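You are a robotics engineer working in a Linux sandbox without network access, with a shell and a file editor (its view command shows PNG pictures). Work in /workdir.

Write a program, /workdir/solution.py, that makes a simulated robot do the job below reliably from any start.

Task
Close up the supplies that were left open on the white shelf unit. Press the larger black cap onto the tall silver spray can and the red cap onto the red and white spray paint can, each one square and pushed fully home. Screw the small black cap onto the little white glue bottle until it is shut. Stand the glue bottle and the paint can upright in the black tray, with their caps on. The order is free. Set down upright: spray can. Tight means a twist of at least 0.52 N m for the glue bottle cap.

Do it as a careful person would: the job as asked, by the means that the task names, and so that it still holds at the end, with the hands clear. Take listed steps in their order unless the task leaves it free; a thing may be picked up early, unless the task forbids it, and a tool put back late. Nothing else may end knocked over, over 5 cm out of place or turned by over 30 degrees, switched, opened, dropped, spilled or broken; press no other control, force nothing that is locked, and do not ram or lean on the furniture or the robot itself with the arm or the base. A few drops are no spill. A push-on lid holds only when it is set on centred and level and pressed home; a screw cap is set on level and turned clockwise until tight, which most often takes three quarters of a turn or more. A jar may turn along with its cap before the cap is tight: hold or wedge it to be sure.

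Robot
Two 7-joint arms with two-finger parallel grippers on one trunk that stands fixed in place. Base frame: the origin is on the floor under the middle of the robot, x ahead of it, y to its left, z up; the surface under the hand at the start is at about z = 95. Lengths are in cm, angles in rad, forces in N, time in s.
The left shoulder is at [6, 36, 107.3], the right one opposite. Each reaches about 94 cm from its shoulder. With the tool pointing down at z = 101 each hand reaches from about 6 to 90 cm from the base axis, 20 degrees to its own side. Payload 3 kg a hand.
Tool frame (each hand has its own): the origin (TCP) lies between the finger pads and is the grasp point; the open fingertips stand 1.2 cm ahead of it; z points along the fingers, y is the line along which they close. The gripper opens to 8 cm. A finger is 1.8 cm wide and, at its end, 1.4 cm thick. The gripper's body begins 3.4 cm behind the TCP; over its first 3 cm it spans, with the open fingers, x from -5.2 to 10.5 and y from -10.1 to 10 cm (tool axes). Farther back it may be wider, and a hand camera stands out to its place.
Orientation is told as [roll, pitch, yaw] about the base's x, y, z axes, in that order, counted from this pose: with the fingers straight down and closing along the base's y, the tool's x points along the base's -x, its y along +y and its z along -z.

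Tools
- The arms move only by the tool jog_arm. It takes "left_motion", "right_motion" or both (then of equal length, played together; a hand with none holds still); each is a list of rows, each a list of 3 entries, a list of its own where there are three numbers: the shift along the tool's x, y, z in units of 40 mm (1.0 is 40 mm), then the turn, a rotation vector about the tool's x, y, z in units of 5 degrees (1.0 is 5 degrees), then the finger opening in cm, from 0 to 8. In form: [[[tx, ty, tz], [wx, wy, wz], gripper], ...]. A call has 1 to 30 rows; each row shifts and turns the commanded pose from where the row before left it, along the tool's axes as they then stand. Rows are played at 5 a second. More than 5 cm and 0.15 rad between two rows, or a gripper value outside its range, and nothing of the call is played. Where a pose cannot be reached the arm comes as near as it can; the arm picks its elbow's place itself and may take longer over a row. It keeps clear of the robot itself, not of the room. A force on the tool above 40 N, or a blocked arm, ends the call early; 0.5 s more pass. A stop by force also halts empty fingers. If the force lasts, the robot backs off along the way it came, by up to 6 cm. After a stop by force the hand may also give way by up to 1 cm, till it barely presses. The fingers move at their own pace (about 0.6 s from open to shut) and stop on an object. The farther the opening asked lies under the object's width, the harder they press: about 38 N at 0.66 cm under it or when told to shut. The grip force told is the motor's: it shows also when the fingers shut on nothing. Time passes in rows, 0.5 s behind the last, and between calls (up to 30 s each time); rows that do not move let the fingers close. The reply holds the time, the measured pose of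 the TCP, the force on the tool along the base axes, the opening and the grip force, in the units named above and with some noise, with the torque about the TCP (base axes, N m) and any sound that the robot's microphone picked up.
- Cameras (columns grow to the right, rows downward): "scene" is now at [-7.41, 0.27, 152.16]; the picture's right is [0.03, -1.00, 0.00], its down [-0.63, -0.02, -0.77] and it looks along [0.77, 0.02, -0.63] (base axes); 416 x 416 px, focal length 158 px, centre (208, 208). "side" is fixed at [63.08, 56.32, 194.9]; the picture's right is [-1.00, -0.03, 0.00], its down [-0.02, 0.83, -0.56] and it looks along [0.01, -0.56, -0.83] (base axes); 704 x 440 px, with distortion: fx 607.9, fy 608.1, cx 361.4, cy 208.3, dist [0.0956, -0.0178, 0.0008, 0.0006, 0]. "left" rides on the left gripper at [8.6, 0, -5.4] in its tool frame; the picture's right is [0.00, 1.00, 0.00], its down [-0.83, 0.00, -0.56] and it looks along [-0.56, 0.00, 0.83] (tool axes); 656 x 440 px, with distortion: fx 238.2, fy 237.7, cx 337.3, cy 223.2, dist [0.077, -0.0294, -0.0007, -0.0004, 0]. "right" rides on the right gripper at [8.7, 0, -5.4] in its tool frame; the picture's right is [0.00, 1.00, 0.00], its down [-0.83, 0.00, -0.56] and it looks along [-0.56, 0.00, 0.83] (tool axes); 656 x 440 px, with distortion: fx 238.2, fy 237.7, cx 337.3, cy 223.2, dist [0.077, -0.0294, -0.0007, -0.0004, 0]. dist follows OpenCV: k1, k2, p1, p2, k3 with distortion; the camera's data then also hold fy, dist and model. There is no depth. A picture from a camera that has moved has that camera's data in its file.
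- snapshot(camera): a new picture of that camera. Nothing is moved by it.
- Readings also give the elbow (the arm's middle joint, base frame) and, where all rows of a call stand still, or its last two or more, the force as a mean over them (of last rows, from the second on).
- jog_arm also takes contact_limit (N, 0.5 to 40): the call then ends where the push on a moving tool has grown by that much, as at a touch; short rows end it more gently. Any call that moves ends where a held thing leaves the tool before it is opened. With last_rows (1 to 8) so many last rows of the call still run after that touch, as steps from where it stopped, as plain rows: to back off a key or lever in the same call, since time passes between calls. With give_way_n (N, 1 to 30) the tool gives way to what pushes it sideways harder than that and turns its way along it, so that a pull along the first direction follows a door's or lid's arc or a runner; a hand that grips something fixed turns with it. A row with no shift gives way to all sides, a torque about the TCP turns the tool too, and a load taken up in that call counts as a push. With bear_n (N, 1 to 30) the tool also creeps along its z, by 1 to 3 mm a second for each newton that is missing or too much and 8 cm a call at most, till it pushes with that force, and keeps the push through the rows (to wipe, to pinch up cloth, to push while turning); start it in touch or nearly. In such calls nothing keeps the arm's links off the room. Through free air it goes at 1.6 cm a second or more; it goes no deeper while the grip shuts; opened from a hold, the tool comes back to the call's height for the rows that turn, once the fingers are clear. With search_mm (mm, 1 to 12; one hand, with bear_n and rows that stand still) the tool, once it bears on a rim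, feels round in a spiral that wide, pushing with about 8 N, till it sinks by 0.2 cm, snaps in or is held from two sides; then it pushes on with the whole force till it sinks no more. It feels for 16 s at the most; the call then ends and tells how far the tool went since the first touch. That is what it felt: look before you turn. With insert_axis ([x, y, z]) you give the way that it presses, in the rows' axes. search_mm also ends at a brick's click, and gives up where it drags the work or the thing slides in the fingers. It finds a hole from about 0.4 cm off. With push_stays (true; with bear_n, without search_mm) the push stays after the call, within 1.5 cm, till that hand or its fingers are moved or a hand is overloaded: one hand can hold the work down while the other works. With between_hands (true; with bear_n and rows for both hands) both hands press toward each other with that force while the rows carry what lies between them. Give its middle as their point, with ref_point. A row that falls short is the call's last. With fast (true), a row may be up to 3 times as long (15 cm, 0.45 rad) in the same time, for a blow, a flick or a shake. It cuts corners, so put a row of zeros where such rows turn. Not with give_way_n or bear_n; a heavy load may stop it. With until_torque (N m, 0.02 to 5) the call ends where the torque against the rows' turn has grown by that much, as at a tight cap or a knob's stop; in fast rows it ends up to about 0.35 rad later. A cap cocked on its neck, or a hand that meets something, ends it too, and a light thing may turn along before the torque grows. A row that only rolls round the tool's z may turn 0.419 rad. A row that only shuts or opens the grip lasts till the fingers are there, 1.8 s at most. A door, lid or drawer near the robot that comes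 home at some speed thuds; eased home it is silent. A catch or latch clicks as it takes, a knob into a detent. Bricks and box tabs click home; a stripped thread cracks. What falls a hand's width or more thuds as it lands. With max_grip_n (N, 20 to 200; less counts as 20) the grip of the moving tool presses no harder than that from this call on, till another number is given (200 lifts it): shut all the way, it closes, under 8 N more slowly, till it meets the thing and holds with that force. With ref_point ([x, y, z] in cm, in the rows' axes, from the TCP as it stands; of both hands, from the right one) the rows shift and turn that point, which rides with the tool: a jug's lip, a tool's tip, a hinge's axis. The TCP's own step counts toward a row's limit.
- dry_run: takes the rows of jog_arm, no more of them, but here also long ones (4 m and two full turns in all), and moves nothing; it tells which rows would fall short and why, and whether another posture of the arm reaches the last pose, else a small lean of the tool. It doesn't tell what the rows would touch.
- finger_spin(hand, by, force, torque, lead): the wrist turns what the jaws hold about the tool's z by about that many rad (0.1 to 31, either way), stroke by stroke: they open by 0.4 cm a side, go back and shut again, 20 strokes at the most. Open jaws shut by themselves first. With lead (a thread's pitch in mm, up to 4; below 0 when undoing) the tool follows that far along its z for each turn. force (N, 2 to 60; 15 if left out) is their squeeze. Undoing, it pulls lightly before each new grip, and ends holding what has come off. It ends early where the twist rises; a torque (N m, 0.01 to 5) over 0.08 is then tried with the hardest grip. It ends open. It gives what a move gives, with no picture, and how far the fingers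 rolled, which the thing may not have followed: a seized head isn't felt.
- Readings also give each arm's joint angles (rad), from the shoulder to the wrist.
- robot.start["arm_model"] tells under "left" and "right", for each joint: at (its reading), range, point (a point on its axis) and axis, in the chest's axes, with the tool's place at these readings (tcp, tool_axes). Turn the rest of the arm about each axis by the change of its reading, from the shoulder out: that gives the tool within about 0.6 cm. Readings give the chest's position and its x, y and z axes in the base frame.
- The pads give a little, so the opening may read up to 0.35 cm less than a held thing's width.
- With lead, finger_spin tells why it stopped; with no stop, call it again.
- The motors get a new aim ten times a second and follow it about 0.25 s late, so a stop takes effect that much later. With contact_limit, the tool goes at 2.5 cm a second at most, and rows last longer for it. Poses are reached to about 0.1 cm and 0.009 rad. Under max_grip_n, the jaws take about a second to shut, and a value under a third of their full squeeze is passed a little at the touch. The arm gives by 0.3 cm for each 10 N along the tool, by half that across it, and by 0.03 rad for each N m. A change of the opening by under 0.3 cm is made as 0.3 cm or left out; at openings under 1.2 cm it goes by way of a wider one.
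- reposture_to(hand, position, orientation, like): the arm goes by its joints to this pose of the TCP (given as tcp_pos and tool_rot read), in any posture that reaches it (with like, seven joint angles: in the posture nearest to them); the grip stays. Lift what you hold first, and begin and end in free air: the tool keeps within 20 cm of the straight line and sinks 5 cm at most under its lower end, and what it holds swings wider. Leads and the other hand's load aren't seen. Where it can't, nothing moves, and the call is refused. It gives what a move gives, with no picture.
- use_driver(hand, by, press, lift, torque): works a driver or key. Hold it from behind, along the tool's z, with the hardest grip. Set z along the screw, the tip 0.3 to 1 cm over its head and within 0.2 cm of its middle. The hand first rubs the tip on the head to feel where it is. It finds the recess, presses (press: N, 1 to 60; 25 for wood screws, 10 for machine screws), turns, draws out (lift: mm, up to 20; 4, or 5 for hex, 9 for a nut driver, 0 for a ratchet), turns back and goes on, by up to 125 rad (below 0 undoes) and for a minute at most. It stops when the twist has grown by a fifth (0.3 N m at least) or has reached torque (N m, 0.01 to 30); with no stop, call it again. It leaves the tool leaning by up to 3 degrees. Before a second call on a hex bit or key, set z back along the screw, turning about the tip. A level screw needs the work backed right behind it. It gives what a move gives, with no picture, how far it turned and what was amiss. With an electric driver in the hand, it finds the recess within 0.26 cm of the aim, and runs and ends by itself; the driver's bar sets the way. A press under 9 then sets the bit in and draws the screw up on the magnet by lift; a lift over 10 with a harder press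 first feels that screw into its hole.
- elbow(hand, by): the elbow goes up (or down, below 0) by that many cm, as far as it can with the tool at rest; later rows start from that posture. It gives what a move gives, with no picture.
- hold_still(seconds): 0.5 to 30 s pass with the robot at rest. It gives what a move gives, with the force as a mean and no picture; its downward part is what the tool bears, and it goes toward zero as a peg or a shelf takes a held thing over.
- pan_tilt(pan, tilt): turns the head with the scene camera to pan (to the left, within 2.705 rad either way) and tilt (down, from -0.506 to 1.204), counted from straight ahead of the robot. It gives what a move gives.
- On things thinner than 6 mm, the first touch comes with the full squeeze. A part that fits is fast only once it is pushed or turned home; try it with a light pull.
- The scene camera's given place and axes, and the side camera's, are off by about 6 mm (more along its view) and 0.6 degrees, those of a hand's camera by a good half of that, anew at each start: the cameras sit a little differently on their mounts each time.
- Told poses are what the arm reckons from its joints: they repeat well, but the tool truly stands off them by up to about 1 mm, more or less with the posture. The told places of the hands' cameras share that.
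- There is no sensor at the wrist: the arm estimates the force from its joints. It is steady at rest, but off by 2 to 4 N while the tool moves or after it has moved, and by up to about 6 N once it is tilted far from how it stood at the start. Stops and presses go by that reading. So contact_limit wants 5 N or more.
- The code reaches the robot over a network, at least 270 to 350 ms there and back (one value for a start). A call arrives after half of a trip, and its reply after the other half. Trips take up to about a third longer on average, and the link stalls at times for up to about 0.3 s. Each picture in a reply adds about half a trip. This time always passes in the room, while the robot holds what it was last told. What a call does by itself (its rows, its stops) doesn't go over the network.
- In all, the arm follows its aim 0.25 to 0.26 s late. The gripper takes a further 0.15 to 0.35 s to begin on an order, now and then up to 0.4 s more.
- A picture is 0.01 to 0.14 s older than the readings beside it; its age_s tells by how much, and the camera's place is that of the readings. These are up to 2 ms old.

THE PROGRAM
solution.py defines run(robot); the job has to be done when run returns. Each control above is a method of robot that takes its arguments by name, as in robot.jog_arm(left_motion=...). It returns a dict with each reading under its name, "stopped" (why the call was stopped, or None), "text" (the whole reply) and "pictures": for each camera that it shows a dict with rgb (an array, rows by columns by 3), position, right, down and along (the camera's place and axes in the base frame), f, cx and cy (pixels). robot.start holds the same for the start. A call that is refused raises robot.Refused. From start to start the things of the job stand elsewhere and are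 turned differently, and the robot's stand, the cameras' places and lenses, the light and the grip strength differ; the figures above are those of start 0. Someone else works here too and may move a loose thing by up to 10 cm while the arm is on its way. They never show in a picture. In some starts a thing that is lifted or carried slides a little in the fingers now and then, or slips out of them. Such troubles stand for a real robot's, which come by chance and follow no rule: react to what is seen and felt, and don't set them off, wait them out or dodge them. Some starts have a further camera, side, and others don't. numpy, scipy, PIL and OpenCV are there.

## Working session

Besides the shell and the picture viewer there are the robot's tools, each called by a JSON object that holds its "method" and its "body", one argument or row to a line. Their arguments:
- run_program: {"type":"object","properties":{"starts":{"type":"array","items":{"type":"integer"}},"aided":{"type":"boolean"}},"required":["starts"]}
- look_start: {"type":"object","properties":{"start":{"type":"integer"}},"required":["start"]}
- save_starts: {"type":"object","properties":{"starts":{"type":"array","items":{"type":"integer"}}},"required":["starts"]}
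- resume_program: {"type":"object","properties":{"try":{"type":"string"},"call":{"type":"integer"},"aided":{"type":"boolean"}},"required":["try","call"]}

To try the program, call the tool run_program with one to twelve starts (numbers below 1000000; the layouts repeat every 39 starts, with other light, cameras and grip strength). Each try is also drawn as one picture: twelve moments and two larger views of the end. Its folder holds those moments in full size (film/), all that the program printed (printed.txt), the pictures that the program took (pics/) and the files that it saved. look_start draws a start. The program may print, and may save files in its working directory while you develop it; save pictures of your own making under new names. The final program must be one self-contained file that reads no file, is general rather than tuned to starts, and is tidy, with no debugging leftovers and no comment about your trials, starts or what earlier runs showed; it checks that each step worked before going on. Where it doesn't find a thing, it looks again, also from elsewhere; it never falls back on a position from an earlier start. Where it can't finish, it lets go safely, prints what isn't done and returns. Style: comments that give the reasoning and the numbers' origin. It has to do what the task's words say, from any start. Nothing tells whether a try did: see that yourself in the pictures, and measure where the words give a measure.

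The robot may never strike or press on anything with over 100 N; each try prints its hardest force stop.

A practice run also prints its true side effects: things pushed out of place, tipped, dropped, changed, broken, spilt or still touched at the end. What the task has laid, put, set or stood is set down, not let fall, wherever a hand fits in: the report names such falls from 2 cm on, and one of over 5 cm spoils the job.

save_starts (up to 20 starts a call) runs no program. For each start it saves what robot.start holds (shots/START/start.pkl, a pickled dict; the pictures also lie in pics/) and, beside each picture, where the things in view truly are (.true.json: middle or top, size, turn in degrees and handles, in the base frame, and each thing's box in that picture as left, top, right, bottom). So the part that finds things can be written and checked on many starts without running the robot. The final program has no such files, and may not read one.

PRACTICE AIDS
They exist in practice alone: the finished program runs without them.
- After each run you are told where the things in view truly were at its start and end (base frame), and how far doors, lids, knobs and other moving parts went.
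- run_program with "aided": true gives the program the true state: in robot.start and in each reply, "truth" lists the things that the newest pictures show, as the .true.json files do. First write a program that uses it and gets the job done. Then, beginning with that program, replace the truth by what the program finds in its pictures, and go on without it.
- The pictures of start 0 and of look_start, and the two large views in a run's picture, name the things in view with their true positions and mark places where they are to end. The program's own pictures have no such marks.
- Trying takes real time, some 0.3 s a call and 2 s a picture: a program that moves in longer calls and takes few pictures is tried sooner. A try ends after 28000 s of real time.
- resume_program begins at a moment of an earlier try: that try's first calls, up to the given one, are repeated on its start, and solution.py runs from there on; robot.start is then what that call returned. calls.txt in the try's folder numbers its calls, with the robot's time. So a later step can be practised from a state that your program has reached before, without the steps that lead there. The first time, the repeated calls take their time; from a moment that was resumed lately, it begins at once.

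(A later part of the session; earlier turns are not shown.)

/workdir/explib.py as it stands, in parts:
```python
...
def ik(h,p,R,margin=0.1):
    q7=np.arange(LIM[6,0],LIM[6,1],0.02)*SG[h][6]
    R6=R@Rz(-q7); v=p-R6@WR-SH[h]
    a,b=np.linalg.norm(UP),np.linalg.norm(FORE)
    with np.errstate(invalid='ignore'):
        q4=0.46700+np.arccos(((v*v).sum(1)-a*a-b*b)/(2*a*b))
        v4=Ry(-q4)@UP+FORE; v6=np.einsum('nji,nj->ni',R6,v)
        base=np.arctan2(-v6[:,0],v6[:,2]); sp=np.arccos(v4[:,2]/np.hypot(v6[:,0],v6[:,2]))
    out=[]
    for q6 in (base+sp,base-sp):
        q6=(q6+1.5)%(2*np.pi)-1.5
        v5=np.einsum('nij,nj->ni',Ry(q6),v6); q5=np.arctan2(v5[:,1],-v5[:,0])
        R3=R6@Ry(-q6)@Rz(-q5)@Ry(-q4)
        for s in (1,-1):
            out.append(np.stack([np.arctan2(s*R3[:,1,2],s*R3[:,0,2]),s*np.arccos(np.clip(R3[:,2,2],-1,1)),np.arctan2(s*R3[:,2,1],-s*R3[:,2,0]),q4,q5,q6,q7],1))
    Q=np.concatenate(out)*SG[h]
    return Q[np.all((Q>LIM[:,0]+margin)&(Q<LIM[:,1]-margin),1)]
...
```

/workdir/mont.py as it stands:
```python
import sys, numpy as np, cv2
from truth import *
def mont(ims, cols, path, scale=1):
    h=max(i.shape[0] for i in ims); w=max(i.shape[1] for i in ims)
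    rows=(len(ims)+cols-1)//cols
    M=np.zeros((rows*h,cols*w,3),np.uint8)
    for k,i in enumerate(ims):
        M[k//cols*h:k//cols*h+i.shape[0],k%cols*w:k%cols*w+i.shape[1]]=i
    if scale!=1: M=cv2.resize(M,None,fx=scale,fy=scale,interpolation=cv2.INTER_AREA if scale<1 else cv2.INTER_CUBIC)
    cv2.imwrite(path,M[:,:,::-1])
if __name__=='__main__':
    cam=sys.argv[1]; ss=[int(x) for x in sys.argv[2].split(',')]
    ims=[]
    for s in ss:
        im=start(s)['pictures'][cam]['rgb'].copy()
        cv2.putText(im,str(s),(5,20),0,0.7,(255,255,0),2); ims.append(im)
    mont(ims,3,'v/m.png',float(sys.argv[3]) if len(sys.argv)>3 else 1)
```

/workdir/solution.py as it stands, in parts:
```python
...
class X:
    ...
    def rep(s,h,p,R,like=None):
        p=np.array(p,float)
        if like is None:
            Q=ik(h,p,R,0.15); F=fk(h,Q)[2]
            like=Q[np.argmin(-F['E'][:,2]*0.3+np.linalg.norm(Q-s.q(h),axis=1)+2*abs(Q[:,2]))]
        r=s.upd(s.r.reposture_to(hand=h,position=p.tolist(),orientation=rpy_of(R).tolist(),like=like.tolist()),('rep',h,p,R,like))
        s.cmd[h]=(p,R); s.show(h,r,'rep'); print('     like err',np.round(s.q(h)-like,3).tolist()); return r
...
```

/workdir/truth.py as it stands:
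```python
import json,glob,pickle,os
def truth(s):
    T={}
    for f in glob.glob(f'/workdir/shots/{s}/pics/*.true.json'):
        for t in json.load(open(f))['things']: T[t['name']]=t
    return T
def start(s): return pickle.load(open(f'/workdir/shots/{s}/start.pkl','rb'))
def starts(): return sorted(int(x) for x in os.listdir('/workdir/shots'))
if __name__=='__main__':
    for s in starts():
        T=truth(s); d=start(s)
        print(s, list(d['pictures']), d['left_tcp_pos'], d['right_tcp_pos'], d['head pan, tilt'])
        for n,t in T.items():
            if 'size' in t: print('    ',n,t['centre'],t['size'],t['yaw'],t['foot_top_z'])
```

View /workdir/v/m.png

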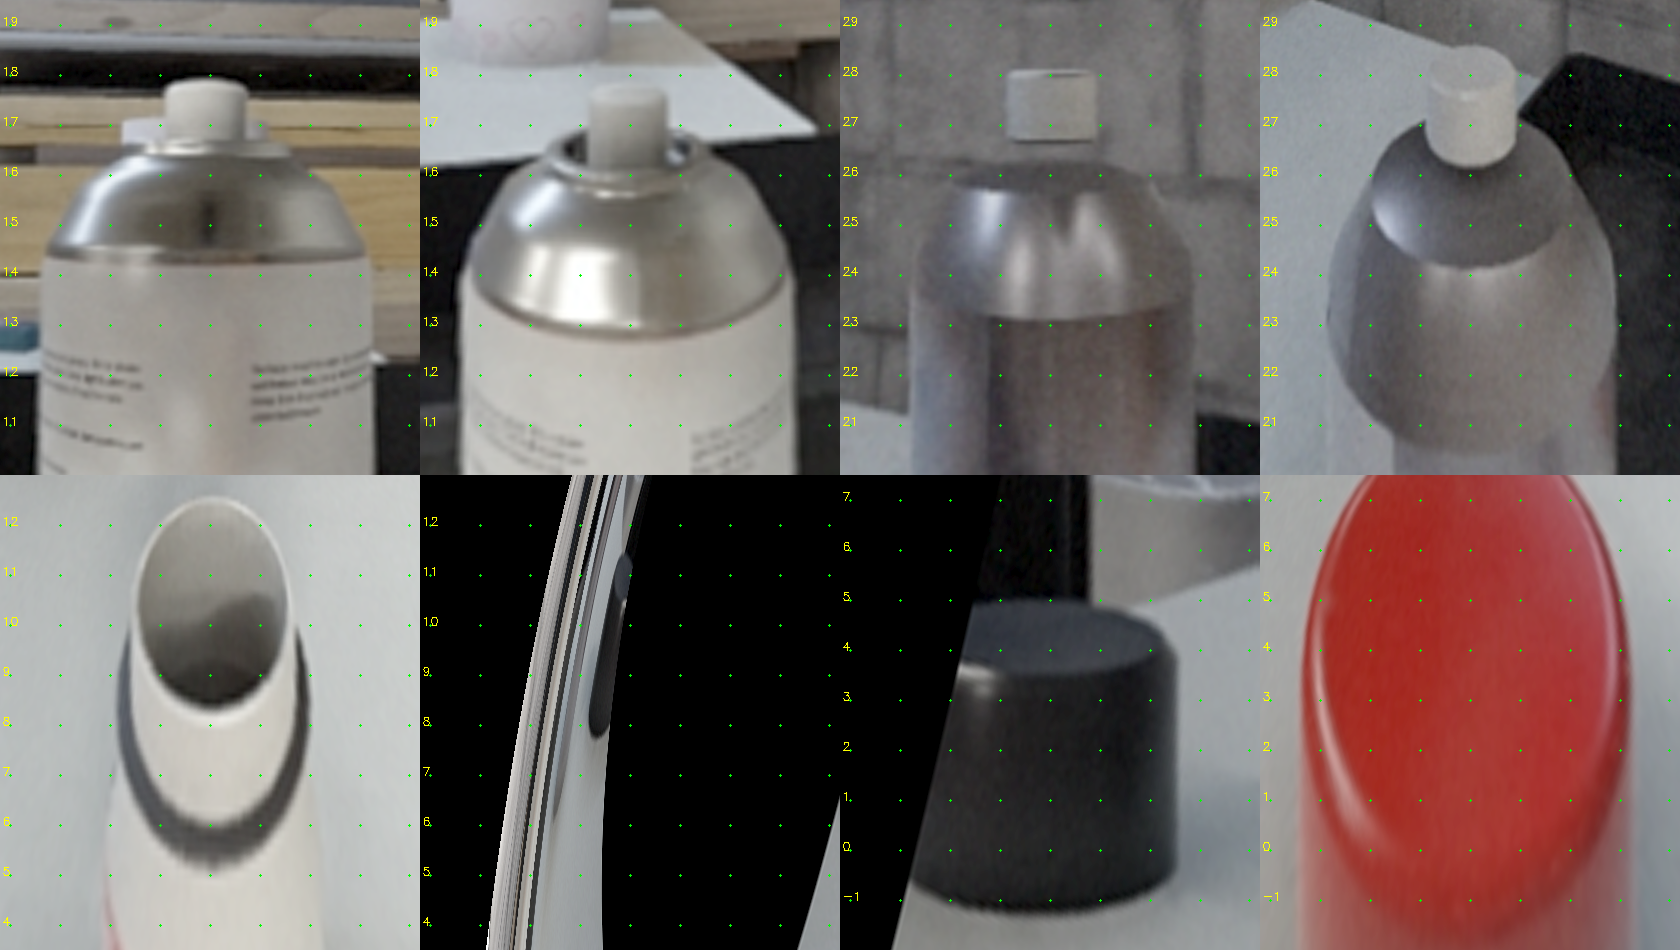

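```bash
cd /workdir && cat > src/a_head.py <<'E'
"""Cap two spray cans and a glue bottle, then stand the bottle and the paint can in the tray.

The program has four layers: a model of the arms, vision that fits known shapes to the
pictures, a planner that keeps the arms clear of what was seen, and the job itself.
Lengths are in cm, forces in N and angles in rad unless a name or comment says degrees.
"""
import heapq
import itertools
import warnings

import cv2
import numpy as np
from scipy.ndimage import maximum_filter
from scipy.optimize import least_squares
from scipy.spatial.transform import Rotation

UP = np.array([0.0, 0.0, 1.0])
TOP = 95.0                  # height of the shelf unit's top, from the task
TOP_SIZE = (127, 64)        # its length and depth, measured in the pictures
HANDS = ("left", "right")


def unit(v):
    return v / (np.linalg.norm(v, axis=-1, keepdims=True) + 1e-9)


def about_z(angle):
    c, s = np.cos(angle), np.sin(angle)
    o = 0 * c
    return np.stack([c, -s, o, s, c, o, o, o, o + 1], -1).reshape(np.shape(c) + (3, 3))


def about_y(angle):
    c, s = np.cos(angle), np.sin(angle)
    o = 0 * c
    return np.stack([c, o, s, o, o + 1, o, -s, o, c], -1).reshape(np.shape(c) + (3, 3))


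def turned(rotation_vector):
    return Rotation.from_rotvec(rotation_vector).as_matrix()


def turn_of(matrix):
    return Rotation.from_matrix(matrix).as_rotvec()


E
cat > src/b_arm.py <<'E'
# ---------------------------------------------------------------------------------------------
# The arms
# ---------------------------------------------------------------------------------------------

# Link lengths, as robot.start["arm_model"] gives them: shoulder to elbow, elbow to wrist and
# wrist to TCP, each in its own link's axes. The left arm's joints 1, 3, 5 and 7 count backwards.
UPPER_ARM = np.array([8.25, 0.0, 31.6])
FOREARM = np.array([-8.25, 0.0, 38.4])
WRIST = np.array([-8.8, 0.0, 20.7])
SHOULDER = {"left": np.array([6.0, 36.0, 107.3]), "right": np.array([6.0, -36.0, 107.3])}
JOINT_SIGN = {"left": np.array([-1.0, 1, -1, 1, -1, 1, -1]), "right": np.ones(7)}
JOINT_LOW = np.array([-2.862, -1.728, -2.862, 0.105, -2.862, -0.576, -3.648])
JOINT_HIGH = np.array([2.862, 1.728, 2.862, 3.037, 2.862, 3.124, 2.077])
FINGERS_DOWN = np.diag([-1.0, 1.0, -1.0])     # the tool's axes at roll = pitch = yaw = 0

# The gripper as balls (x, y, z, radius) in the tool's axes, after the sizes in the task.
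GRIPPER_BALLS = np.array(
    [(x, y, -4.5, 1.15) for x in (-1.0, 1.0) for y in np.linspace(-9.2, 9.2, 9)]      # palm
    + [(0.0, y, -8.4, 2.6) for y in np.linspace(-7.9, 7.9, 5)]                        # body
    + [(-3.5, 0.0, -6.4, 2.4)]                                                        # its box
    + [(0.0, 0.0, z, 4.8) for z in (-14.0, -18.0, -22.0)]                             # flange
    + [(0.0, y, -13.0, 2.8) for y in (-7.0, 7.0)]                                     # plug
    + [(4.4, 0.0, -8.8, 1.3), (6.6, 0.0, -7.7, 1.3), (9.2, 0.0, -6.4, 2.2)])          # camera
# One finger; y counts from the face of its pad.
FINGER_BALLS = np.array([(0.0, 0.7, 0.3, 1.15), (0.0, 1.3, -1.2, 1.3), (0.0, 1.5, -2.6, 1.4)])
# The forearm in the axes of its last link; it bulges to one side, taken here as both.
FOREARM_BALLS = np.array(
    [(0.0, 0.0, 0.0, 6.2), (0.0, 0.0, -22.0, 6.3), (0.0, 0.0, -30.0, 6.3)]
    + [(0.0, s * y, z, r) for s in (-1, 1) for y, z, r in ((7.0, 0.0, 6.0), (7.5, -8.5, 4.5), (5.5, -16.0, 5.0))])


def tool_axes(heading, lean):
    """Axes of a tool whose jaws close level. Its camera lies behind it along `heading`;
    a positive lean tips the fingers ahead, a negative one back, under the camera."""
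    return about_z(heading) @ about_y(-np.asarray(lean, float)) @ FINGERS_DOWN


def links(hand, q):
    """Place and axes of the TCP, and the inner points of the arm, for any array of postures."""
    q = np.asarray(q) * JOINT_SIGN[hand]
    r1 = about_z(q[..., 0])
    r3 = r1 @ about_y(q[..., 1]) @ about_z(q[..., 2])
    r4 = r3 @ about_y(q[..., 3])
    r5 = r4 @ about_z(q[..., 4])
    r6 = r5 @ about_y(q[..., 5])
    elbow = SHOULDER[hand] + r3 @ UPPER_ARM
    wrist = elbow + r4 @ FOREARM
    joint_axes = [r1[..., 2], r1[..., 1], r3[..., 2], r3[..., 1], r5[..., 2], r5[..., 1], r6[..., 2]]
    return dict(tcp=wrist + r6 @ WRIST, axes=r6 @ about_z(q[..., 6]), elbow=elbow, wrist=wrist,
                forearm=r5, joint_axes=np.stack(joint_axes, -2))


def slack(q):
    """How far the joint nearest to one of its stops is from it."""
    return np.minimum(q - JOINT_LOW, JOINT_HIGH - q).min(-1)


def postures(hand, tcp, axes, step=0.06):
    """All postures that put the tool there, in closed form for each angle of the last joint."""
    q7 = np.arange(JOINT_LOW[6], JOINT_HIGH[6], step) * JOINT_SIGN[hand][6]
    r6 = axes @ about_z(-q7)
    span = tcp - r6 @ WRIST - SHOULDER[hand]
    a, b = np.linalg.norm(UPPER_ARM), np.linalg.norm(FOREARM)
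    straight = np.arccos(UPPER_ARM @ FOREARM / (a * b))
    with np.errstate(invalid="ignore"):
        q4 = straight + np.arccos(((span * span).sum(1) - a * a - b * b) / (2 * a * b))
        span4 = about_y(-q4) @ UPPER_ARM + FOREARM
        span6 = np.einsum("nji,nj->ni", r6, span)
        spread = np.arccos(span4[:, 2] / np.hypot(span6[:, 0], span6[:, 2]))
    found = []
    for side in (1, -1):
        q6 = (np.arctan2(-span6[:, 0], span6[:, 2]) + side * spread + 1.5) % (2 * np.pi) - 1.5
        span5 = np.einsum("nij,nj->ni", about_y(q6), span6)
        q5 = np.arctan2(span5[:, 1], -span5[:, 0])
        r3 = r6 @ about_y(-q6) @ about_z(-q5) @ about_y(-q4)
        for s in (1, -1):
            found.append(np.stack([np.arctan2(s * r3[:, 1, 2], s * r3[:, 0, 2]),
                                   s * np.arccos(np.clip(r3[:, 2, 2], -1, 1)),
                                   np.arctan2(s * r3[:, 2, 1], -s * r3[:, 2, 0]), q4, q5, q6, q7], 1))
    q = np.concatenate(found) * JOINT_SIGN[hand]
    return q[slack(q) > 0.05]


def follow(hand, q, tcp, axes, steps=4):
    """Move postures toward tool poses by the least joint motion, as jog_arm does.
    Returns the postures and whether each one got there."""
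    q = np.array(q, float)
    for _ in range(steps + 1):
        arm = links(hand, q)
        pivots = np.stack([arm["elbow"] * 0 + SHOULDER[hand]] * 3 + [arm["elbow"]] + [arm["wrist"]] * 2
                          + [arm["tcp"]], -2)
        spin = arm["joint_axes"] * JOINT_SIGN[hand][:, None]
        # 30 cm of shift weigh as much as 1 rad of turn.
        jacobian = np.concatenate([np.cross(spin, arm["tcp"][..., None, :] - pivots) / 30, spin], -1)
        twist = 0.5 * np.cross(arm["axes"], axes, axis=-2).sum(-1)
        miss = np.concatenate([(tcp - arm["tcp"]) / 30, twist], -1)
        normal = jacobian.swapaxes(-1, -2) @ jacobian + 1e-4 * np.eye(6)
        change = (jacobian @ np.linalg.solve(normal, miss[..., None]))[..., 0]
        q += change / np.maximum(1, abs(change).max(-1, keepdims=True) / 0.4)
    return q, np.linalg.norm(miss, axis=-1) < 0.004


def gripper_balls(opening):
    fingers = [(FINGER_BALLS + [0, opening / 2, 0, 0]) * [1, side, 1, 1] for side in (1, -1)]
    return np.concatenate(fingers + [GRIPPER_BALLS])


def placed(balls, origin, axes):
    """Balls given in a frame, for any array of such frames, in base axes."""
    centres = balls[:, :3] @ axes.swapaxes(-1, -2) + origin[..., None, :]
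    return np.concatenate([centres, np.broadcast_to(balls[:, 3:], centres.shape[:-1] + (1,))], -1)


def arm_balls(hand, arm):
    """Balls that cover the arm from the shoulder to the wrist."""
    share = np.array([0.0, 0.35, 0.7, 1.0])[:, None]
    upper = SHOULDER[hand] + share * (arm["elbow"] - SHOULDER[hand])[..., None, :]
    upper = np.concatenate([upper, np.full(upper.shape[:-1] + (1,), 9.0)], -1)
    return np.concatenate([placed(FOREARM_BALLS, arm["wrist"], arm["forearm"]), upper], -2)


E
cat > src/c_shapes.py <<'E'
# ---------------------------------------------------------------------------------------------
# The things
# ---------------------------------------------------------------------------------------------

class Turned:
    """A round shape. Each row of its profile, from the foot up, gives a radius, a height, whether
    that ring shows as a line, and the colour of the surface from there to the next row."""

    def __init__(self, *profile):
        self.profile = profile
        self.r, self.h = np.array([row[:2] for row in profile], float).T
        self.radius, self.height = self.r.max(), self.h.max()
        # Outward normal (radial, axial) of the foot and of each band of the surface.
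        self.normals = np.r_[[[0.0, -1.0]], unit(np.stack([np.diff(self.h), -np.diff(self.r)], 1))]

    def topped(self, cap, seat):
        """This shape with `cap` on it, the cap's rim at the height `seat`."""
        below = [row for row in self.profile if row[1] < seat - 0.05]
        neck = (np.interp(seat, self.h, self.r), seat, False, None)
        return Turned(*below, neck, *[(r, h + seat, line, colour) for r, h, line, colour in cap.profile])

    def frame(self, foot, axes, eye):
        """For each foot: axes toward the eye, across and up the shape, and the eye's place in them."""
        to_eye = eye - foot
        up = np.broadcast_to(axes[..., 2], to_eye.shape)
        height = (to_eye * up).sum(-1, keepdims=True)
        level = to_eye - height * up + 1e-4 * axes[..., 0]
        toward = unit(level)
        frame = np.stack([toward, np.cross(up, toward), up], -2).astype(np.float32)
        return frame, np.linalg.norm(level, axis=-1, keepdims=True), height

    def outline(self, foot, axes, eye, pitch):
        """Points about `pitch` apart on the lines that the eye sees of the shape standing at each
        foot: its rings and its flanks. Gives the points, their tangents and which of them count."""
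        frame, away, above = self.frame(foot, axes, eye)
        points, tangents, shown = [], [], []
        for k, (r, h, line, _) in enumerate(self.profile[:-1]):
            count = 4 * int(np.ceil(np.pi * max(r, 1.5) / pitch / 2))
            angle = (np.arange(count) + 0.5) * 2 * np.pi / count
            c, s = np.cos(angle), np.sin(angle)
            lower, upper = (nr * (away * c - r) + nh * (above - h) > 0 for nr, nh in self.normals[k:k + 2])
            points.append(np.stack([r * c, r * s, h + 0 * c], -1))
            tangents.append(np.stack([-s, c, 0 * c], -1))
            # A ring without a line of its own shows only where the surface turns away from the eye.
            shown.append((lower | upper) if line else (lower ^ upper))
            nr, nh = self.normals[k + 1]
            dr, dh = self.r[k + 1] - r, self.h[k + 1] - h
            if nr > 0.2 and dh > 0.4 * pitch:
                c = (r * nr - (above - h) * nh) / (away * nr)
                count = int(np.ceil(min(dh, 10) / pitch))
                share = np.tile((np.arange(count) + 0.5) / count, 2)
                s = np.sqrt(np.maximum(1 - c * c, 0)) * np.repeat([1, -1], count)
                radius, o = r + share * dr, 0 * s
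                points.append(np.stack([radius * c, radius * s, h + share * dh + o], -1))
                tangents.append(unit(np.stack([dr * c + o, dr * s, dh + o], -1)))
                shown.append(s != 0)
        points, tangents = (np.concatenate([np.broadcast_to(a, m.shape + (3,)) for a, m in zip(parts, shown)],
                                           -2, dtype=np.float32) @ frame for parts in (points, tangents))
        return points + foot[..., None, :].astype(np.float32), tangents, np.concatenate(shown, -1)

    def patches(self, foot, axes, eye):
        """Points on the coloured surfaces, their colours, and how large each patch looks."""
        frame, away, above = self.frame(foot, axes, eye)
        rows = [(k, share, angle) for k, row in enumerate(self.profile[:-1]) if row[3]
                for share in (0.3, 0.7) for angle in (-2.2, -0.7, 0.0, 0.7, 2.2)]
        k, share, angle = (np.array(column) for column in zip(*rows))
        dr, dh = np.diff(self.r)[k], np.diff(self.h)[k]
        r, h = self.r[k] + share * dr, self.h[k] + share * dh
        facing = dh * (away * np.cos(angle) - r) - dr * (above - h)
        points = np.stack([r * np.cos(angle), r * np.sin(angle), h], -1).astype(np.float32) @ frame
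        return points + foot[..., None, :], [self.profile[i][3] for i in k], np.maximum(facing, 0) * r

    def hides(self, foot, axes, points, eye):
        """Which of the points lie behind the shape, as seen from the eye."""
        start, way = (points - foot) @ axes, (eye - points) @ axes
        a = (way[:, :2] ** 2).sum(1) + 1e-6
        middle = -(start[:, :2] * way[:, :2]).sum(1) / a
        half = np.sqrt(np.maximum(middle ** 2 + (self.radius ** 2 - (start[:, :2] ** 2).sum(1)) / a, 0))
        ends = np.sort((np.array([0, self.height]) - start[:, 2:]) / (way[:, 2:] + 1e-6), 1)
        first = np.maximum(np.maximum(middle - half, ends[:, 0]), 0)
        last = np.minimum(np.minimum(middle + half, ends[:, 1]), 1)
        t = first[:, None] + (last - first)[:, None] * np.linspace(0.04, 0.96, 12)
        inside = start[:, None] + t[..., None] * way[:, None]
        depth = np.interp(inside[..., 2], self.h, self.r) - np.hypot(inside[..., 0], inside[..., 1])
        return (last - first > 0.003) & (depth.max(1) > 0.04)


class Tub:
    """The tray: an open box with a lip and rounded corners, its long side along its own y."""
    half = np.array([9.5, 15.0])      # to the outside of the lip
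    inner = np.array([8.0, 13.5])     # to the inside of the walls, at the floor
    height, floor, radius = 7.0, 0.7, 17.8

    def outline(self, foot, axes, eye, pitch):
        points, tangents = [], []
        for k in (0, 1):
            along = np.arange(2.0 - self.half[k], self.half[k] - 1.9, 2 * pitch)    # short of the corners
            for side in (1, -1):
                points.append(np.outer(along, np.eye(3)[k]) + side * self.half[1 - k] * np.eye(3)[1 - k])
                tangents.append(np.tile(np.eye(3)[k], (len(along), 1)))
        points, tangents = np.concatenate(points) + (self.height - 0.2) * UP, np.concatenate(tangents)
        points = points @ axes.swapaxes(-1, -2) + foot[..., None, :]
        tangents = np.broadcast_to(tangents @ axes.swapaxes(-1, -2), points.shape)
        return points, tangents, np.ones(points.shape[:-1], bool)

    def patches(self, foot, axes, eye):
        grid = np.array([(x, y, self.height) for x in np.linspace(-8, 8, 4) for y in np.linspace(-13.5, 13.5, 5)])
        points = grid @ axes.swapaxes(-1, -2) + foot[..., None, :]
        return points, ["black"] * len(grid), np.ones(points.shape[:-1])

    def hides(self, foot, axes, points, eye):
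        """A point under the lip is hidden if the line of sight passes through a wall."""
        start, way = (points - foot) @ axes, (eye - points) @ axes
        reach = np.clip((self.height - 0.3 - start[:, 2]) / np.maximum(way[:, 2], 1e-6), 0, 1)
        path = start[:, None] + (reach[:, None] * np.linspace(0, 1, 10))[..., None] * way[:, None]
        within = (abs(path[..., :2]) < self.half - 0.6).all(-1)
        return within.any(1) & ~within.all(1)


# Profiles measured in close pictures from the hand cameras, to about 0.5 mm.
HAIR_CAN = Turned((2.8, 0, True, "silver"), (2.8, 23.95, True, "silver"), (1.95, 25.95, True, None),
                  (0.6, 26.3, False, None), (0.88, 26.8, True, "white"), (0.88, 28.1, False, "white"),
                  (0, 28.15, False, None))
HAIR_CAP = Turned((2.85, 0, True, "black"), (2.85, 3.95, False, None), (2.55, 4.38, True, "black"),
                  (0, 4.4, False, None))
PAINT_CAN = Turned((3.3, 0, False, None), (3.3, 0.35, True, "red"), (3.3, 2.0, False, "white"),
                   (3.28, 14.45, True, "silver"), (2.65, 15.65, False, None), (1.9, 16.25, False, None),
                   (1.4, 16.5, False, None), (0.8, 16.52, False, None), (0.8, 17.8, False, "white"),
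                   (0, 17.9, False, None))
PAINT_CAP = Turned((3.25, 0, True, "red"), (3.25, 4.7, False, None), (2.9, 5.12, False, "red"),
                   (0, 5.15, False, None))
BOTTLE = Turned((2.1, 0, True, "white"), (2.1, 7.0, False, "white"), (1.87, 8.85, True, "black"),
                (1.62, 9.2, True, "white"), (1.57, 10.68, False, None), (1.45, 10.7, True, None),
                (0, 10.71, False, None))
BOTTLE_CAP = Turned((1.9, 0, True, "black"), (1.9, 1.6, False, "black"), (0, 1.62, False, None))
TRAY = Tub()


class Thing:
    """A shape with the place of its foot's middle and its axes; foot is None until it is found."""

    def __init__(self, name, shape):
        self.name, self.shape = name, shape
        self.foot, self.axes = None, np.eye(3)

    def at(self, foot, axes=None):
        copy = Thing(self.name, self.shape)
        copy.foot, copy.axes = np.array(foot, float), self.axes if axes is None else axes
        return copy


E
```

```text
(no output)
```

```bash
cd /workdir && cat > src/d_vision.py <<'E'
# ---------------------------------------------------------------------------------------------
# Vision
# ---------------------------------------------------------------------------------------------

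def ramp(value, zero, one):
    return np.clip((value - zero) / (one - zero), 0, 1)


def sample(image, pixels, border=0.0):
    """The image's values at an array of sub-pixel places."""
    grid = np.ascontiguousarray(pixels, np.float32).reshape(-1, pixels.shape[-2], 2)
    values = cv2.remap(image, grid, None, cv2.INTER_LINEAR, borderValue=(border,) * 4)
    return values.reshape(pixels.shape[:-1] + image.shape[2:])


class View:
    """A picture with its camera. `balls` cover the robot, whose pixels are left out."""

    def __init__(self, camera, picture, balls):
        self.camera, self.rgb = camera, np.asarray(picture["rgb"])
        self.told = (np.array(picture["position"], float),
                     np.array([picture["right"], picture["down"], picture["along"]], float).T)
        self.eye, self.axes = self.told
        self.focal = np.array([picture["f"], picture.get("fy", picture["f"])], np.float32)
        self.centre = np.array([picture["cx"], picture["cy"]], np.float32)
        self.lens = np.array(picture.get("dist", np.zeros(5)), np.float32)
        # In logarithms an edge is equally strong in any exposure; the 15 keeps the grain of black down.
        self.tones = np.log(cv2.GaussianBlur(self.rgb.astype(np.float32), (0, 0), 0.7) + 15)
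        self.free = self.uncovered(balls)
        self.maps = None

    def corrected(self, mount):
        """Eye and axes after a shift and a turn of the camera on its mount."""
        eye, axes = self.told
        return eye + axes @ mount[:3], axes @ turned(mount[3:])

    def rays(self, pixels):
        """Lines of sight in the camera's own axes."""
        matrix = np.array([[self.focal[0], 0, self.centre[0]], [0, self.focal[1], self.centre[1]], [0, 0, 1]])
        flat = cv2.undistortPoints(np.array(pixels, float).reshape(-1, 1, 2), matrix, self.lens)[:, 0]
        return np.c_[flat, np.ones(len(flat))]

    def uncovered(self, balls):
        rows, columns = self.rgb.shape[:2]
        grid = np.stack(np.meshgrid(np.arange(1.5, columns, 4), np.arange(1.5, rows, 4)), -1)
        to_ball = (balls[:, :3] - self.eye) @ self.axes
        distance = np.linalg.norm(to_ball, axis=1)
        keep = (distance > 1.25 * balls[:, 3]) & (to_ball[:, 2] > 0)       # not the camera's own housing
        edge = np.sqrt(1 - (balls[keep, 3] / distance[keep]) ** 2)
        covered = (unit(self.rays(grid)) @ unit(to_ball[keep]).T > edge).any(1).reshape(grid.shape[:2])
        free = cv2.resize((~covered).astype(np.float32), (columns, rows))
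        free[:3] = free[-3:] = free[:, :3] = free[:, -3:] = 0
        return free

    def project(self, points):
        local = (points - self.eye).astype(np.float32) @ self.axes.astype(np.float32)
        depth = np.maximum(local[..., 2], 0.01)
        x, y = local[..., 0] / depth, local[..., 1] / depth
        r2 = np.minimum(x * x + y * y, 3.0)       # past the corners the lens formula would fold back
        k1, k2, p1, p2 = self.lens[:4]
        scale = 1 + r2 * (k1 + k2 * r2) + 2 * np.clip(p1 * y + p2 * x, -0.1, 0.1)
        return np.stack([x * scale + p2 * r2, y * scale + p1 * r2], -1) * self.focal + self.centre

    def pixel_size(self, place):
        return np.linalg.norm(place - self.eye) / self.focal[0]

    def features(self, top):
        """Maps of edge direction and of the four colours, the latter judged against the white top."""
        if self.maps is None:
            dx, dy = (cv2.Sobel(self.tones, -1, a, 1 - a) / 8 for a in (1, 0))
            # Doubling the angle lets light-dark and dark-light edges count alike and clutter cancel.
            power = (dx * dx + dy * dy).sum(2)
            doubled = np.stack([(dx * dx - dy * dy).sum(2), 2 * (dx * dy).sum(2)], -1)
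            edges = cv2.GaussianBlur(doubled / (power + 0.05 ** 2)[..., None], (0, 0), 1.5)
            pixels = self.project(top.spots(3, 2))
            on_top = sample(self.tones, pixels)[sample(self.free, pixels) > 0.9]
            white = np.percentile(on_top if len(on_top) > 30 else self.tones.reshape(-1, 3), 60, axis=0)
            relative = self.tones - white.astype(np.float32)
            light, red = relative.mean(2), ramp(relative[..., 0] - relative[..., 1], 0.25, 0.55)
            self.maps = dict(edges=edges, red=red, black=ramp(light, -0.3, -0.75) * (1 - red),
                             white=ramp(light, -0.8, -0.35) * (1 - red),
                             silver=ramp(light, -1.4, -0.9) * (1 - red))
        return self.maps


class Mounts:
    """Finds how each camera truly sits on its mount. The arm's poses are exact, so any mismatch
    between the lines of sight to one feature of the room is put down to the mounts."""
    CAMERAS = ("left", "right", "scene")
    # The task's figures for the error of a mount, as shifts and turns.
    DOUBT = np.array([[0.35] * 3 + [0.006] * 3] * 2 + [[0.8] * 3 + [0.01] * 3])

    def __init__(self):
        self.values = np.zeros((3, 6))
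        self.seen, self.pairs = [], []
        self.sift = cv2.SIFT_create(1200, contrastThreshold=0.02, enable_precise_upscale=True)

    def apply(self, view):
        view.eye, view.axes = view.corrected(self.values[self.CAMERAS.index(view.camera)])

    @staticmethod
    def mismatch(first, second, rays1, rays2):
        """By how many pixels two lines of sight miss each other, and how far out they come closest."""
        a, b, base = rays1 @ first[1].T, rays2 @ second[1].T, second[0] - first[0]
        across1, across2, normal = np.cross(base, b), np.cross(base, a), np.cross(a, b)
        scale = np.linalg.norm(np.c_[across1 @ first[1][:, :2], across2 @ second[1][:, :2]], axis=1)
        depth = np.minimum((across1 * normal).sum(1), (across2 * normal).sum(1)) / ((normal ** 2).sum(1) + 1e-9)
        return 238 * (across1 * a).sum(1) / scale, depth

    def add(self, view):
        grey = (255 * (view.rgb.mean(2) / 255) ** 0.6).astype(np.uint8)
        keys, codes = self.sift.detectAndCompute(grey, (view.free > 0.9).astype(np.uint8))
        if len(keys) < 10:
            return
        codes = np.sqrt(codes / codes.sum(1, keepdims=True))
        rays, sizes = view.rays([k.pt for k in keys]), np.array([k.size for k in keys])
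        for index, (other, other_rays, other_codes, other_sizes) in enumerate(self.seen):
            if np.linalg.norm(view.eye - other.eye) < 4:
                continue
            likeness = codes @ other_codes.T
            match = likeness.argmax(1)
            second, best = np.sqrt(np.maximum(2 - 2 * np.partition(likeness, -2, 1)[:, -2:], 0)).T
            good = (best < 0.85 * second) & (likeness.argmax(0)[match] == np.arange(len(match)))
            miss, depth = self.mismatch((view.eye, view.axes), (other.eye, other.axes), rays, other_rays[match])
            size = np.maximum(sizes, other_sizes[match])
            good &= (abs(miss) < 6) & (depth > 12) & (size < 12)
            if good.sum() >= 3:       # large features are placed less exactly
                self.pairs.append((len(self.seen), index, rays[good], other_rays[match][good],
                                   0.2 + 0.06 * size[good]))
        self.seen.append((view, rays, codes, sizes))

    def solve(self):
        def misses(scaled):
            mounts = scaled.reshape(3, 6) * self.DOUBT
            poses = [view.corrected(mounts[self.CAMERAS.index(view.camera)]) for view, *_ in self.seen]
            return np.concatenate([scaled] + [self.mismatch(poses[i], poses[j], a, b)[0] / noise
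                                              for i, j, a, b, noise in self.pairs])

        scaled = (self.values / self.DOUBT).ravel()
        for width in (4, 1):
            scaled = least_squares(misses, scaled, loss="cauchy", f_scale=width, ftol=1e-4).x
        self.values = scaled.reshape(3, 6) * self.DOUBT
        for view, *_ in self.seen:
            self.apply(view)


class Top:
    """The top of the shelf unit. Its x runs along it away from the robot; the wall is at -y."""

    def __init__(self, views):
        """Lay the pictures onto the top's plane and find the light rectangle of its size."""
        middle, reach = np.array([90.0, 0.0, TOP]), 130
        grid = np.moveaxis(np.mgrid[-reach:reach, -reach:reach, :1][..., 0], 0, -1).astype(np.float32)
        # Edge directions are cubed to make them selective while they keep their sign.
        moments = 0
        for view in views:
            pixels = view.project(grid + middle)
            light = np.where(sample(view.free, pixels) > 0.9, sample(view.tones.min(2), pixels), np.nan)
            dx, dy = np.nan_to_num(np.gradient(light))
            dx, dy = np.array([dx, dy]) / np.sqrt(dx * dx + dy * dy + 0.003)
            moments = moments + np.stack([dx ** 3, 3 * dx * dx * dy, 3 * dx * dy * dy, dy ** 3], -1)
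        length, depth = TOP_SIZE
        self.score = -np.inf
        for angle in np.radians(np.arange(-60, 120)):
            axes = about_z(angle)
            laid = sample(moments, (grid[..., :2] @ axes[:2, :2].T + reach)[..., ::-1])
            ends, sides = ((laid @ [c ** 3, c * c * s, c * s * s, s ** 3]).cumsum(1 - k)
                           for k, (c, s) in enumerate(axes[:2, :2].T))
            ends, sides = ends[:, depth:] - ends[:, :-depth], sides[length:] - sides[:-length]
            score = ends[:-length] - ends[length:] + sides[:, :-depth] - sides[:, depth:]
            if score.max() > self.score:
                i, j = np.unravel_index(score.argmax(), score.shape)
                self.score, self.axes = score.max(), axes
                self.middle = middle + axes @ [i + length / 2 - reach, j + depth / 2 - reach, 0]

    def local(self, points):
        return (points - self.middle) @ self.axes

    def inset(self, points):
        """How far inside the top's edge the points lie."""
        return (np.array(TOP_SIZE) / 2 - abs(self.local(points)[..., :2])).min(-1)

    def grid(self, pitch, inset):
        x, y = (np.arange(inset - size / 2, size / 2 - inset, pitch) for size in TOP_SIZE)
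        return np.stack(np.meshgrid(x, y, [0.0], indexing="ij"), -1)[:, :, 0] @ self.axes.T + self.middle

    def spots(self, pitch, inset):
        return self.grid(pitch, inset).reshape(-1, 3)


def colour_match(shape, foot, axes, view, top, hidden=None):
    """How well the picture has the shape's colours where they belong, from 0 to 1."""
    points, colours, weight = shape.patches(foot, axes, view.eye)
    pixels = view.project(points)
    weight = weight * sample(view.free, pixels)
    if hidden:
        weight = weight * ~hidden(points)
    total = count = 0
    for colour in set(colours):
        part = np.array(colours) == colour
        size = weight[..., part].sum(-1) + 1e-6
        # Each colour has a like say, however small its area, as long as it shows at all.
        say = np.minimum(size / (weight.sum(-1) + 1e-3) * 12, 1)
        total = total + say * (sample(view.features(top)[colour], pixels[..., part, :])
                               * weight[..., part]).sum(-1) / size
        count = count + say
    return (total + 0.005) / (count + 0.01)


def rough_match(shape, feet, axes, views, top):
    """A score, tolerant to about 0.5 cm, for the shape standing at each of many places."""
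    total = weights = 0
    for view in views:
        points, tangents, shown = shape.outline(feet, axes, view.eye, 1.8)
        pixels = view.project(points)
        tx, ty = np.moveaxis(unit(view.project(points + 0.1 * tangents) - pixels), -1, 0)
        edges = sample(view.features(top)["edges"], pixels)
        counted = shown * sample(view.free, pixels)
        along = ((edges[..., 0] * (ty * ty - tx * tx) - edges[..., 1] * 2 * tx * ty) * counted).sum(-1)
        weight = counted.sum(-1) / (shown.sum(-1) + 1e-6)
        total = total + weight * along / (counted.sum(-1) + 1e-6) * colour_match(shape, feet, axes, view, top)
        weights = weights + weight
    return total / (weights + 0.5)


def candidates(shape, axes, views, top, count, pitch=0.8, level=TOP):
    """The likeliest places of a shape on the top, with their scores."""
    grid = top.grid(pitch, 1.0) + (level - TOP) * UP
    feet = grid.reshape(-1, 3)
    score = np.concatenate([rough_match(shape, part, axes, views, top) for part in np.array_split(feet, 8)])
    score = score.reshape(grid.shape[:2])
    peaks = np.flatnonzero(score == maximum_filter(score, 5))
    return [(score.flat[i], feet[i]) for i in peaks[np.argsort(-score.flat[peaks])[:count]]]


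E
cat > build.sh <<'E'
#!/bin/bash
# usage: build.sh [dev parts...]  -> solution.py ; lib.py is always the plain program
cd /workdir; cat src/[a-z]_*.py > lib.py; cp lib.py solution.py
for p in "$@"; do cat src/dev_$p.py >> solution.py; done
E
chmod +x build.sh; cat src/[a-z]_*.py > lib.py
cat > dev/data.py <<'E'
import pickle,glob,json,time
from lib import *
NAMES={'hair spray can':HAIR_CAN,'hair spray cap':HAIR_CAP,'spray can':PAINT_CAN,'lid':PAINT_CAP,'glue bottle':BOTTLE,'glue bottle cap':BOTTLE_CAP,'black tray':TRAY}
def robot_balls(Q,W):
    B=[]
    for h in HANDS:
        a=links(h,Q[h]); B+=[placed(gripper_balls(W[h]),a['tcp'],a['axes']),arm_balls(h,a)]
    return np.concatenate(B)
def load(run):
    L=pickle.load(open(f'/workdir/runs/{run}/log.pkl','rb')); V=[]; T={}
    for t,r in L:
        if t[0]=='snap' and t[1]!='side':
            v=View(t[1],r['pictures'][t[1]],robot_balls(r['_q'],r.get('_w',{'left':8,'right':8}))); v.truth={x['name']:x for x in r['truth']}; v.tag=t[2]; v.rec=r; V.append(v)
            for x in r['truth']: T.setdefault(x['name'],x)
    return V,T
SURV=[f'011_start{s}' for s in range(100,112)]+[f'010_start{s}' for s in (0,1,3,4,14,29)]
E
cat > dev/t1.py <<'E'
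from data import *
from mont import mont
V,T=load('011_start100')
t=time.time(); top=Top(V[:3]); print(top.middle,top.score,time.time()-t)
t=time.time(); M=Mounts()
for v in V: M.add(v)
print(time.time()-t); M.solve(); print(time.time()-t,(M.values*([10]*3+[1000]*3)).round(1))
for n,s in NAMES.items():
    if s is TRAY: continue
    t=time.time(); c=candidates(s,np.eye(3),[V[i] for i in (4,5,6,8,9,10)],top,4)
    print(n,T[n]['centre'],[(round(float(a),2),b[:2].round(1).tolist()) for a,b in c],round(time.time()-t,1))
ims=[]
for i in (3,5,11):
    v=V[i]; f=v.features(top)
    ims+=[(v.rgb*(0.4+0.6*v.free[...,None])).astype(np.uint8),(np.dstack([f['red'],f['black'],f['white']])*255).astype(np.uint8),(np.dstack([f['edges'][...,0],f['edges'][...,1],0*f['red']])*127+128).astype(np.uint8)]
mont(ims,3,'v/m.png',.88)
E
python3 dev/t1.py
```

```text
[91.76776695 21.56675683 95.        ] 608.9231843909876 0.3843090534210205
0.9883608818054199
1.8704428672790527 [[-4.2 -0.4  4.6 -5.7  3.1 -1.8]
 [ 0.9  1.4 -1.9  6.1 -0.4  4.9]
 [-0.9  2.7  7.2 -1.8 -8.5  3.4]]
hair spray can [61.6, 26.1, 108.1] [(0.27, [61.6, 26.7]), (0.12, [119.8, 34.1]), (0.12, [139.1, 36.3]), (0.12, [46.3, 3.5])] 0.8
hair spray cap [49.1, 18.8, 97.2] [(0.6, [49.1, 18.8]), (0.18, [60.4, 0.7]), (0.18, [85.9, 4.7]), (0.13, [63.3, -10.0])] 0.4
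spray can [45.9, 4.5, 103.9] [(0.26, [45.7, 4.1]), (0.15, [62.1, 26.2]), (0.1, [33.9, 3.5]), (0.08, [138.5, 35.8])] 1.0
lid [34.2, 4.0, 97.6] [(0.37, [34.4, 4.1]), (0.02, [108.0, 62.9]), (0.02, [46.3, 4.7]), (0.01, [122.1, 55.6])] 0.4
glue bottle [57.3, -25.2, 100.3] [(0.27, [57.0, -25.3]), (0.11, [67.2, 35.8]), (0.1, [61.0, 25.0]), (0.1, [86.5, 56.1])] 0.7
glue bottle cap [41.3, -8.8, 95.8] [(0.38, [41.8, -8.9]), (0.36, [49.7, 18.2]), (0.2, [110.8, 60.1]), (0.2, [121.0, 54.4])] 0.3
```

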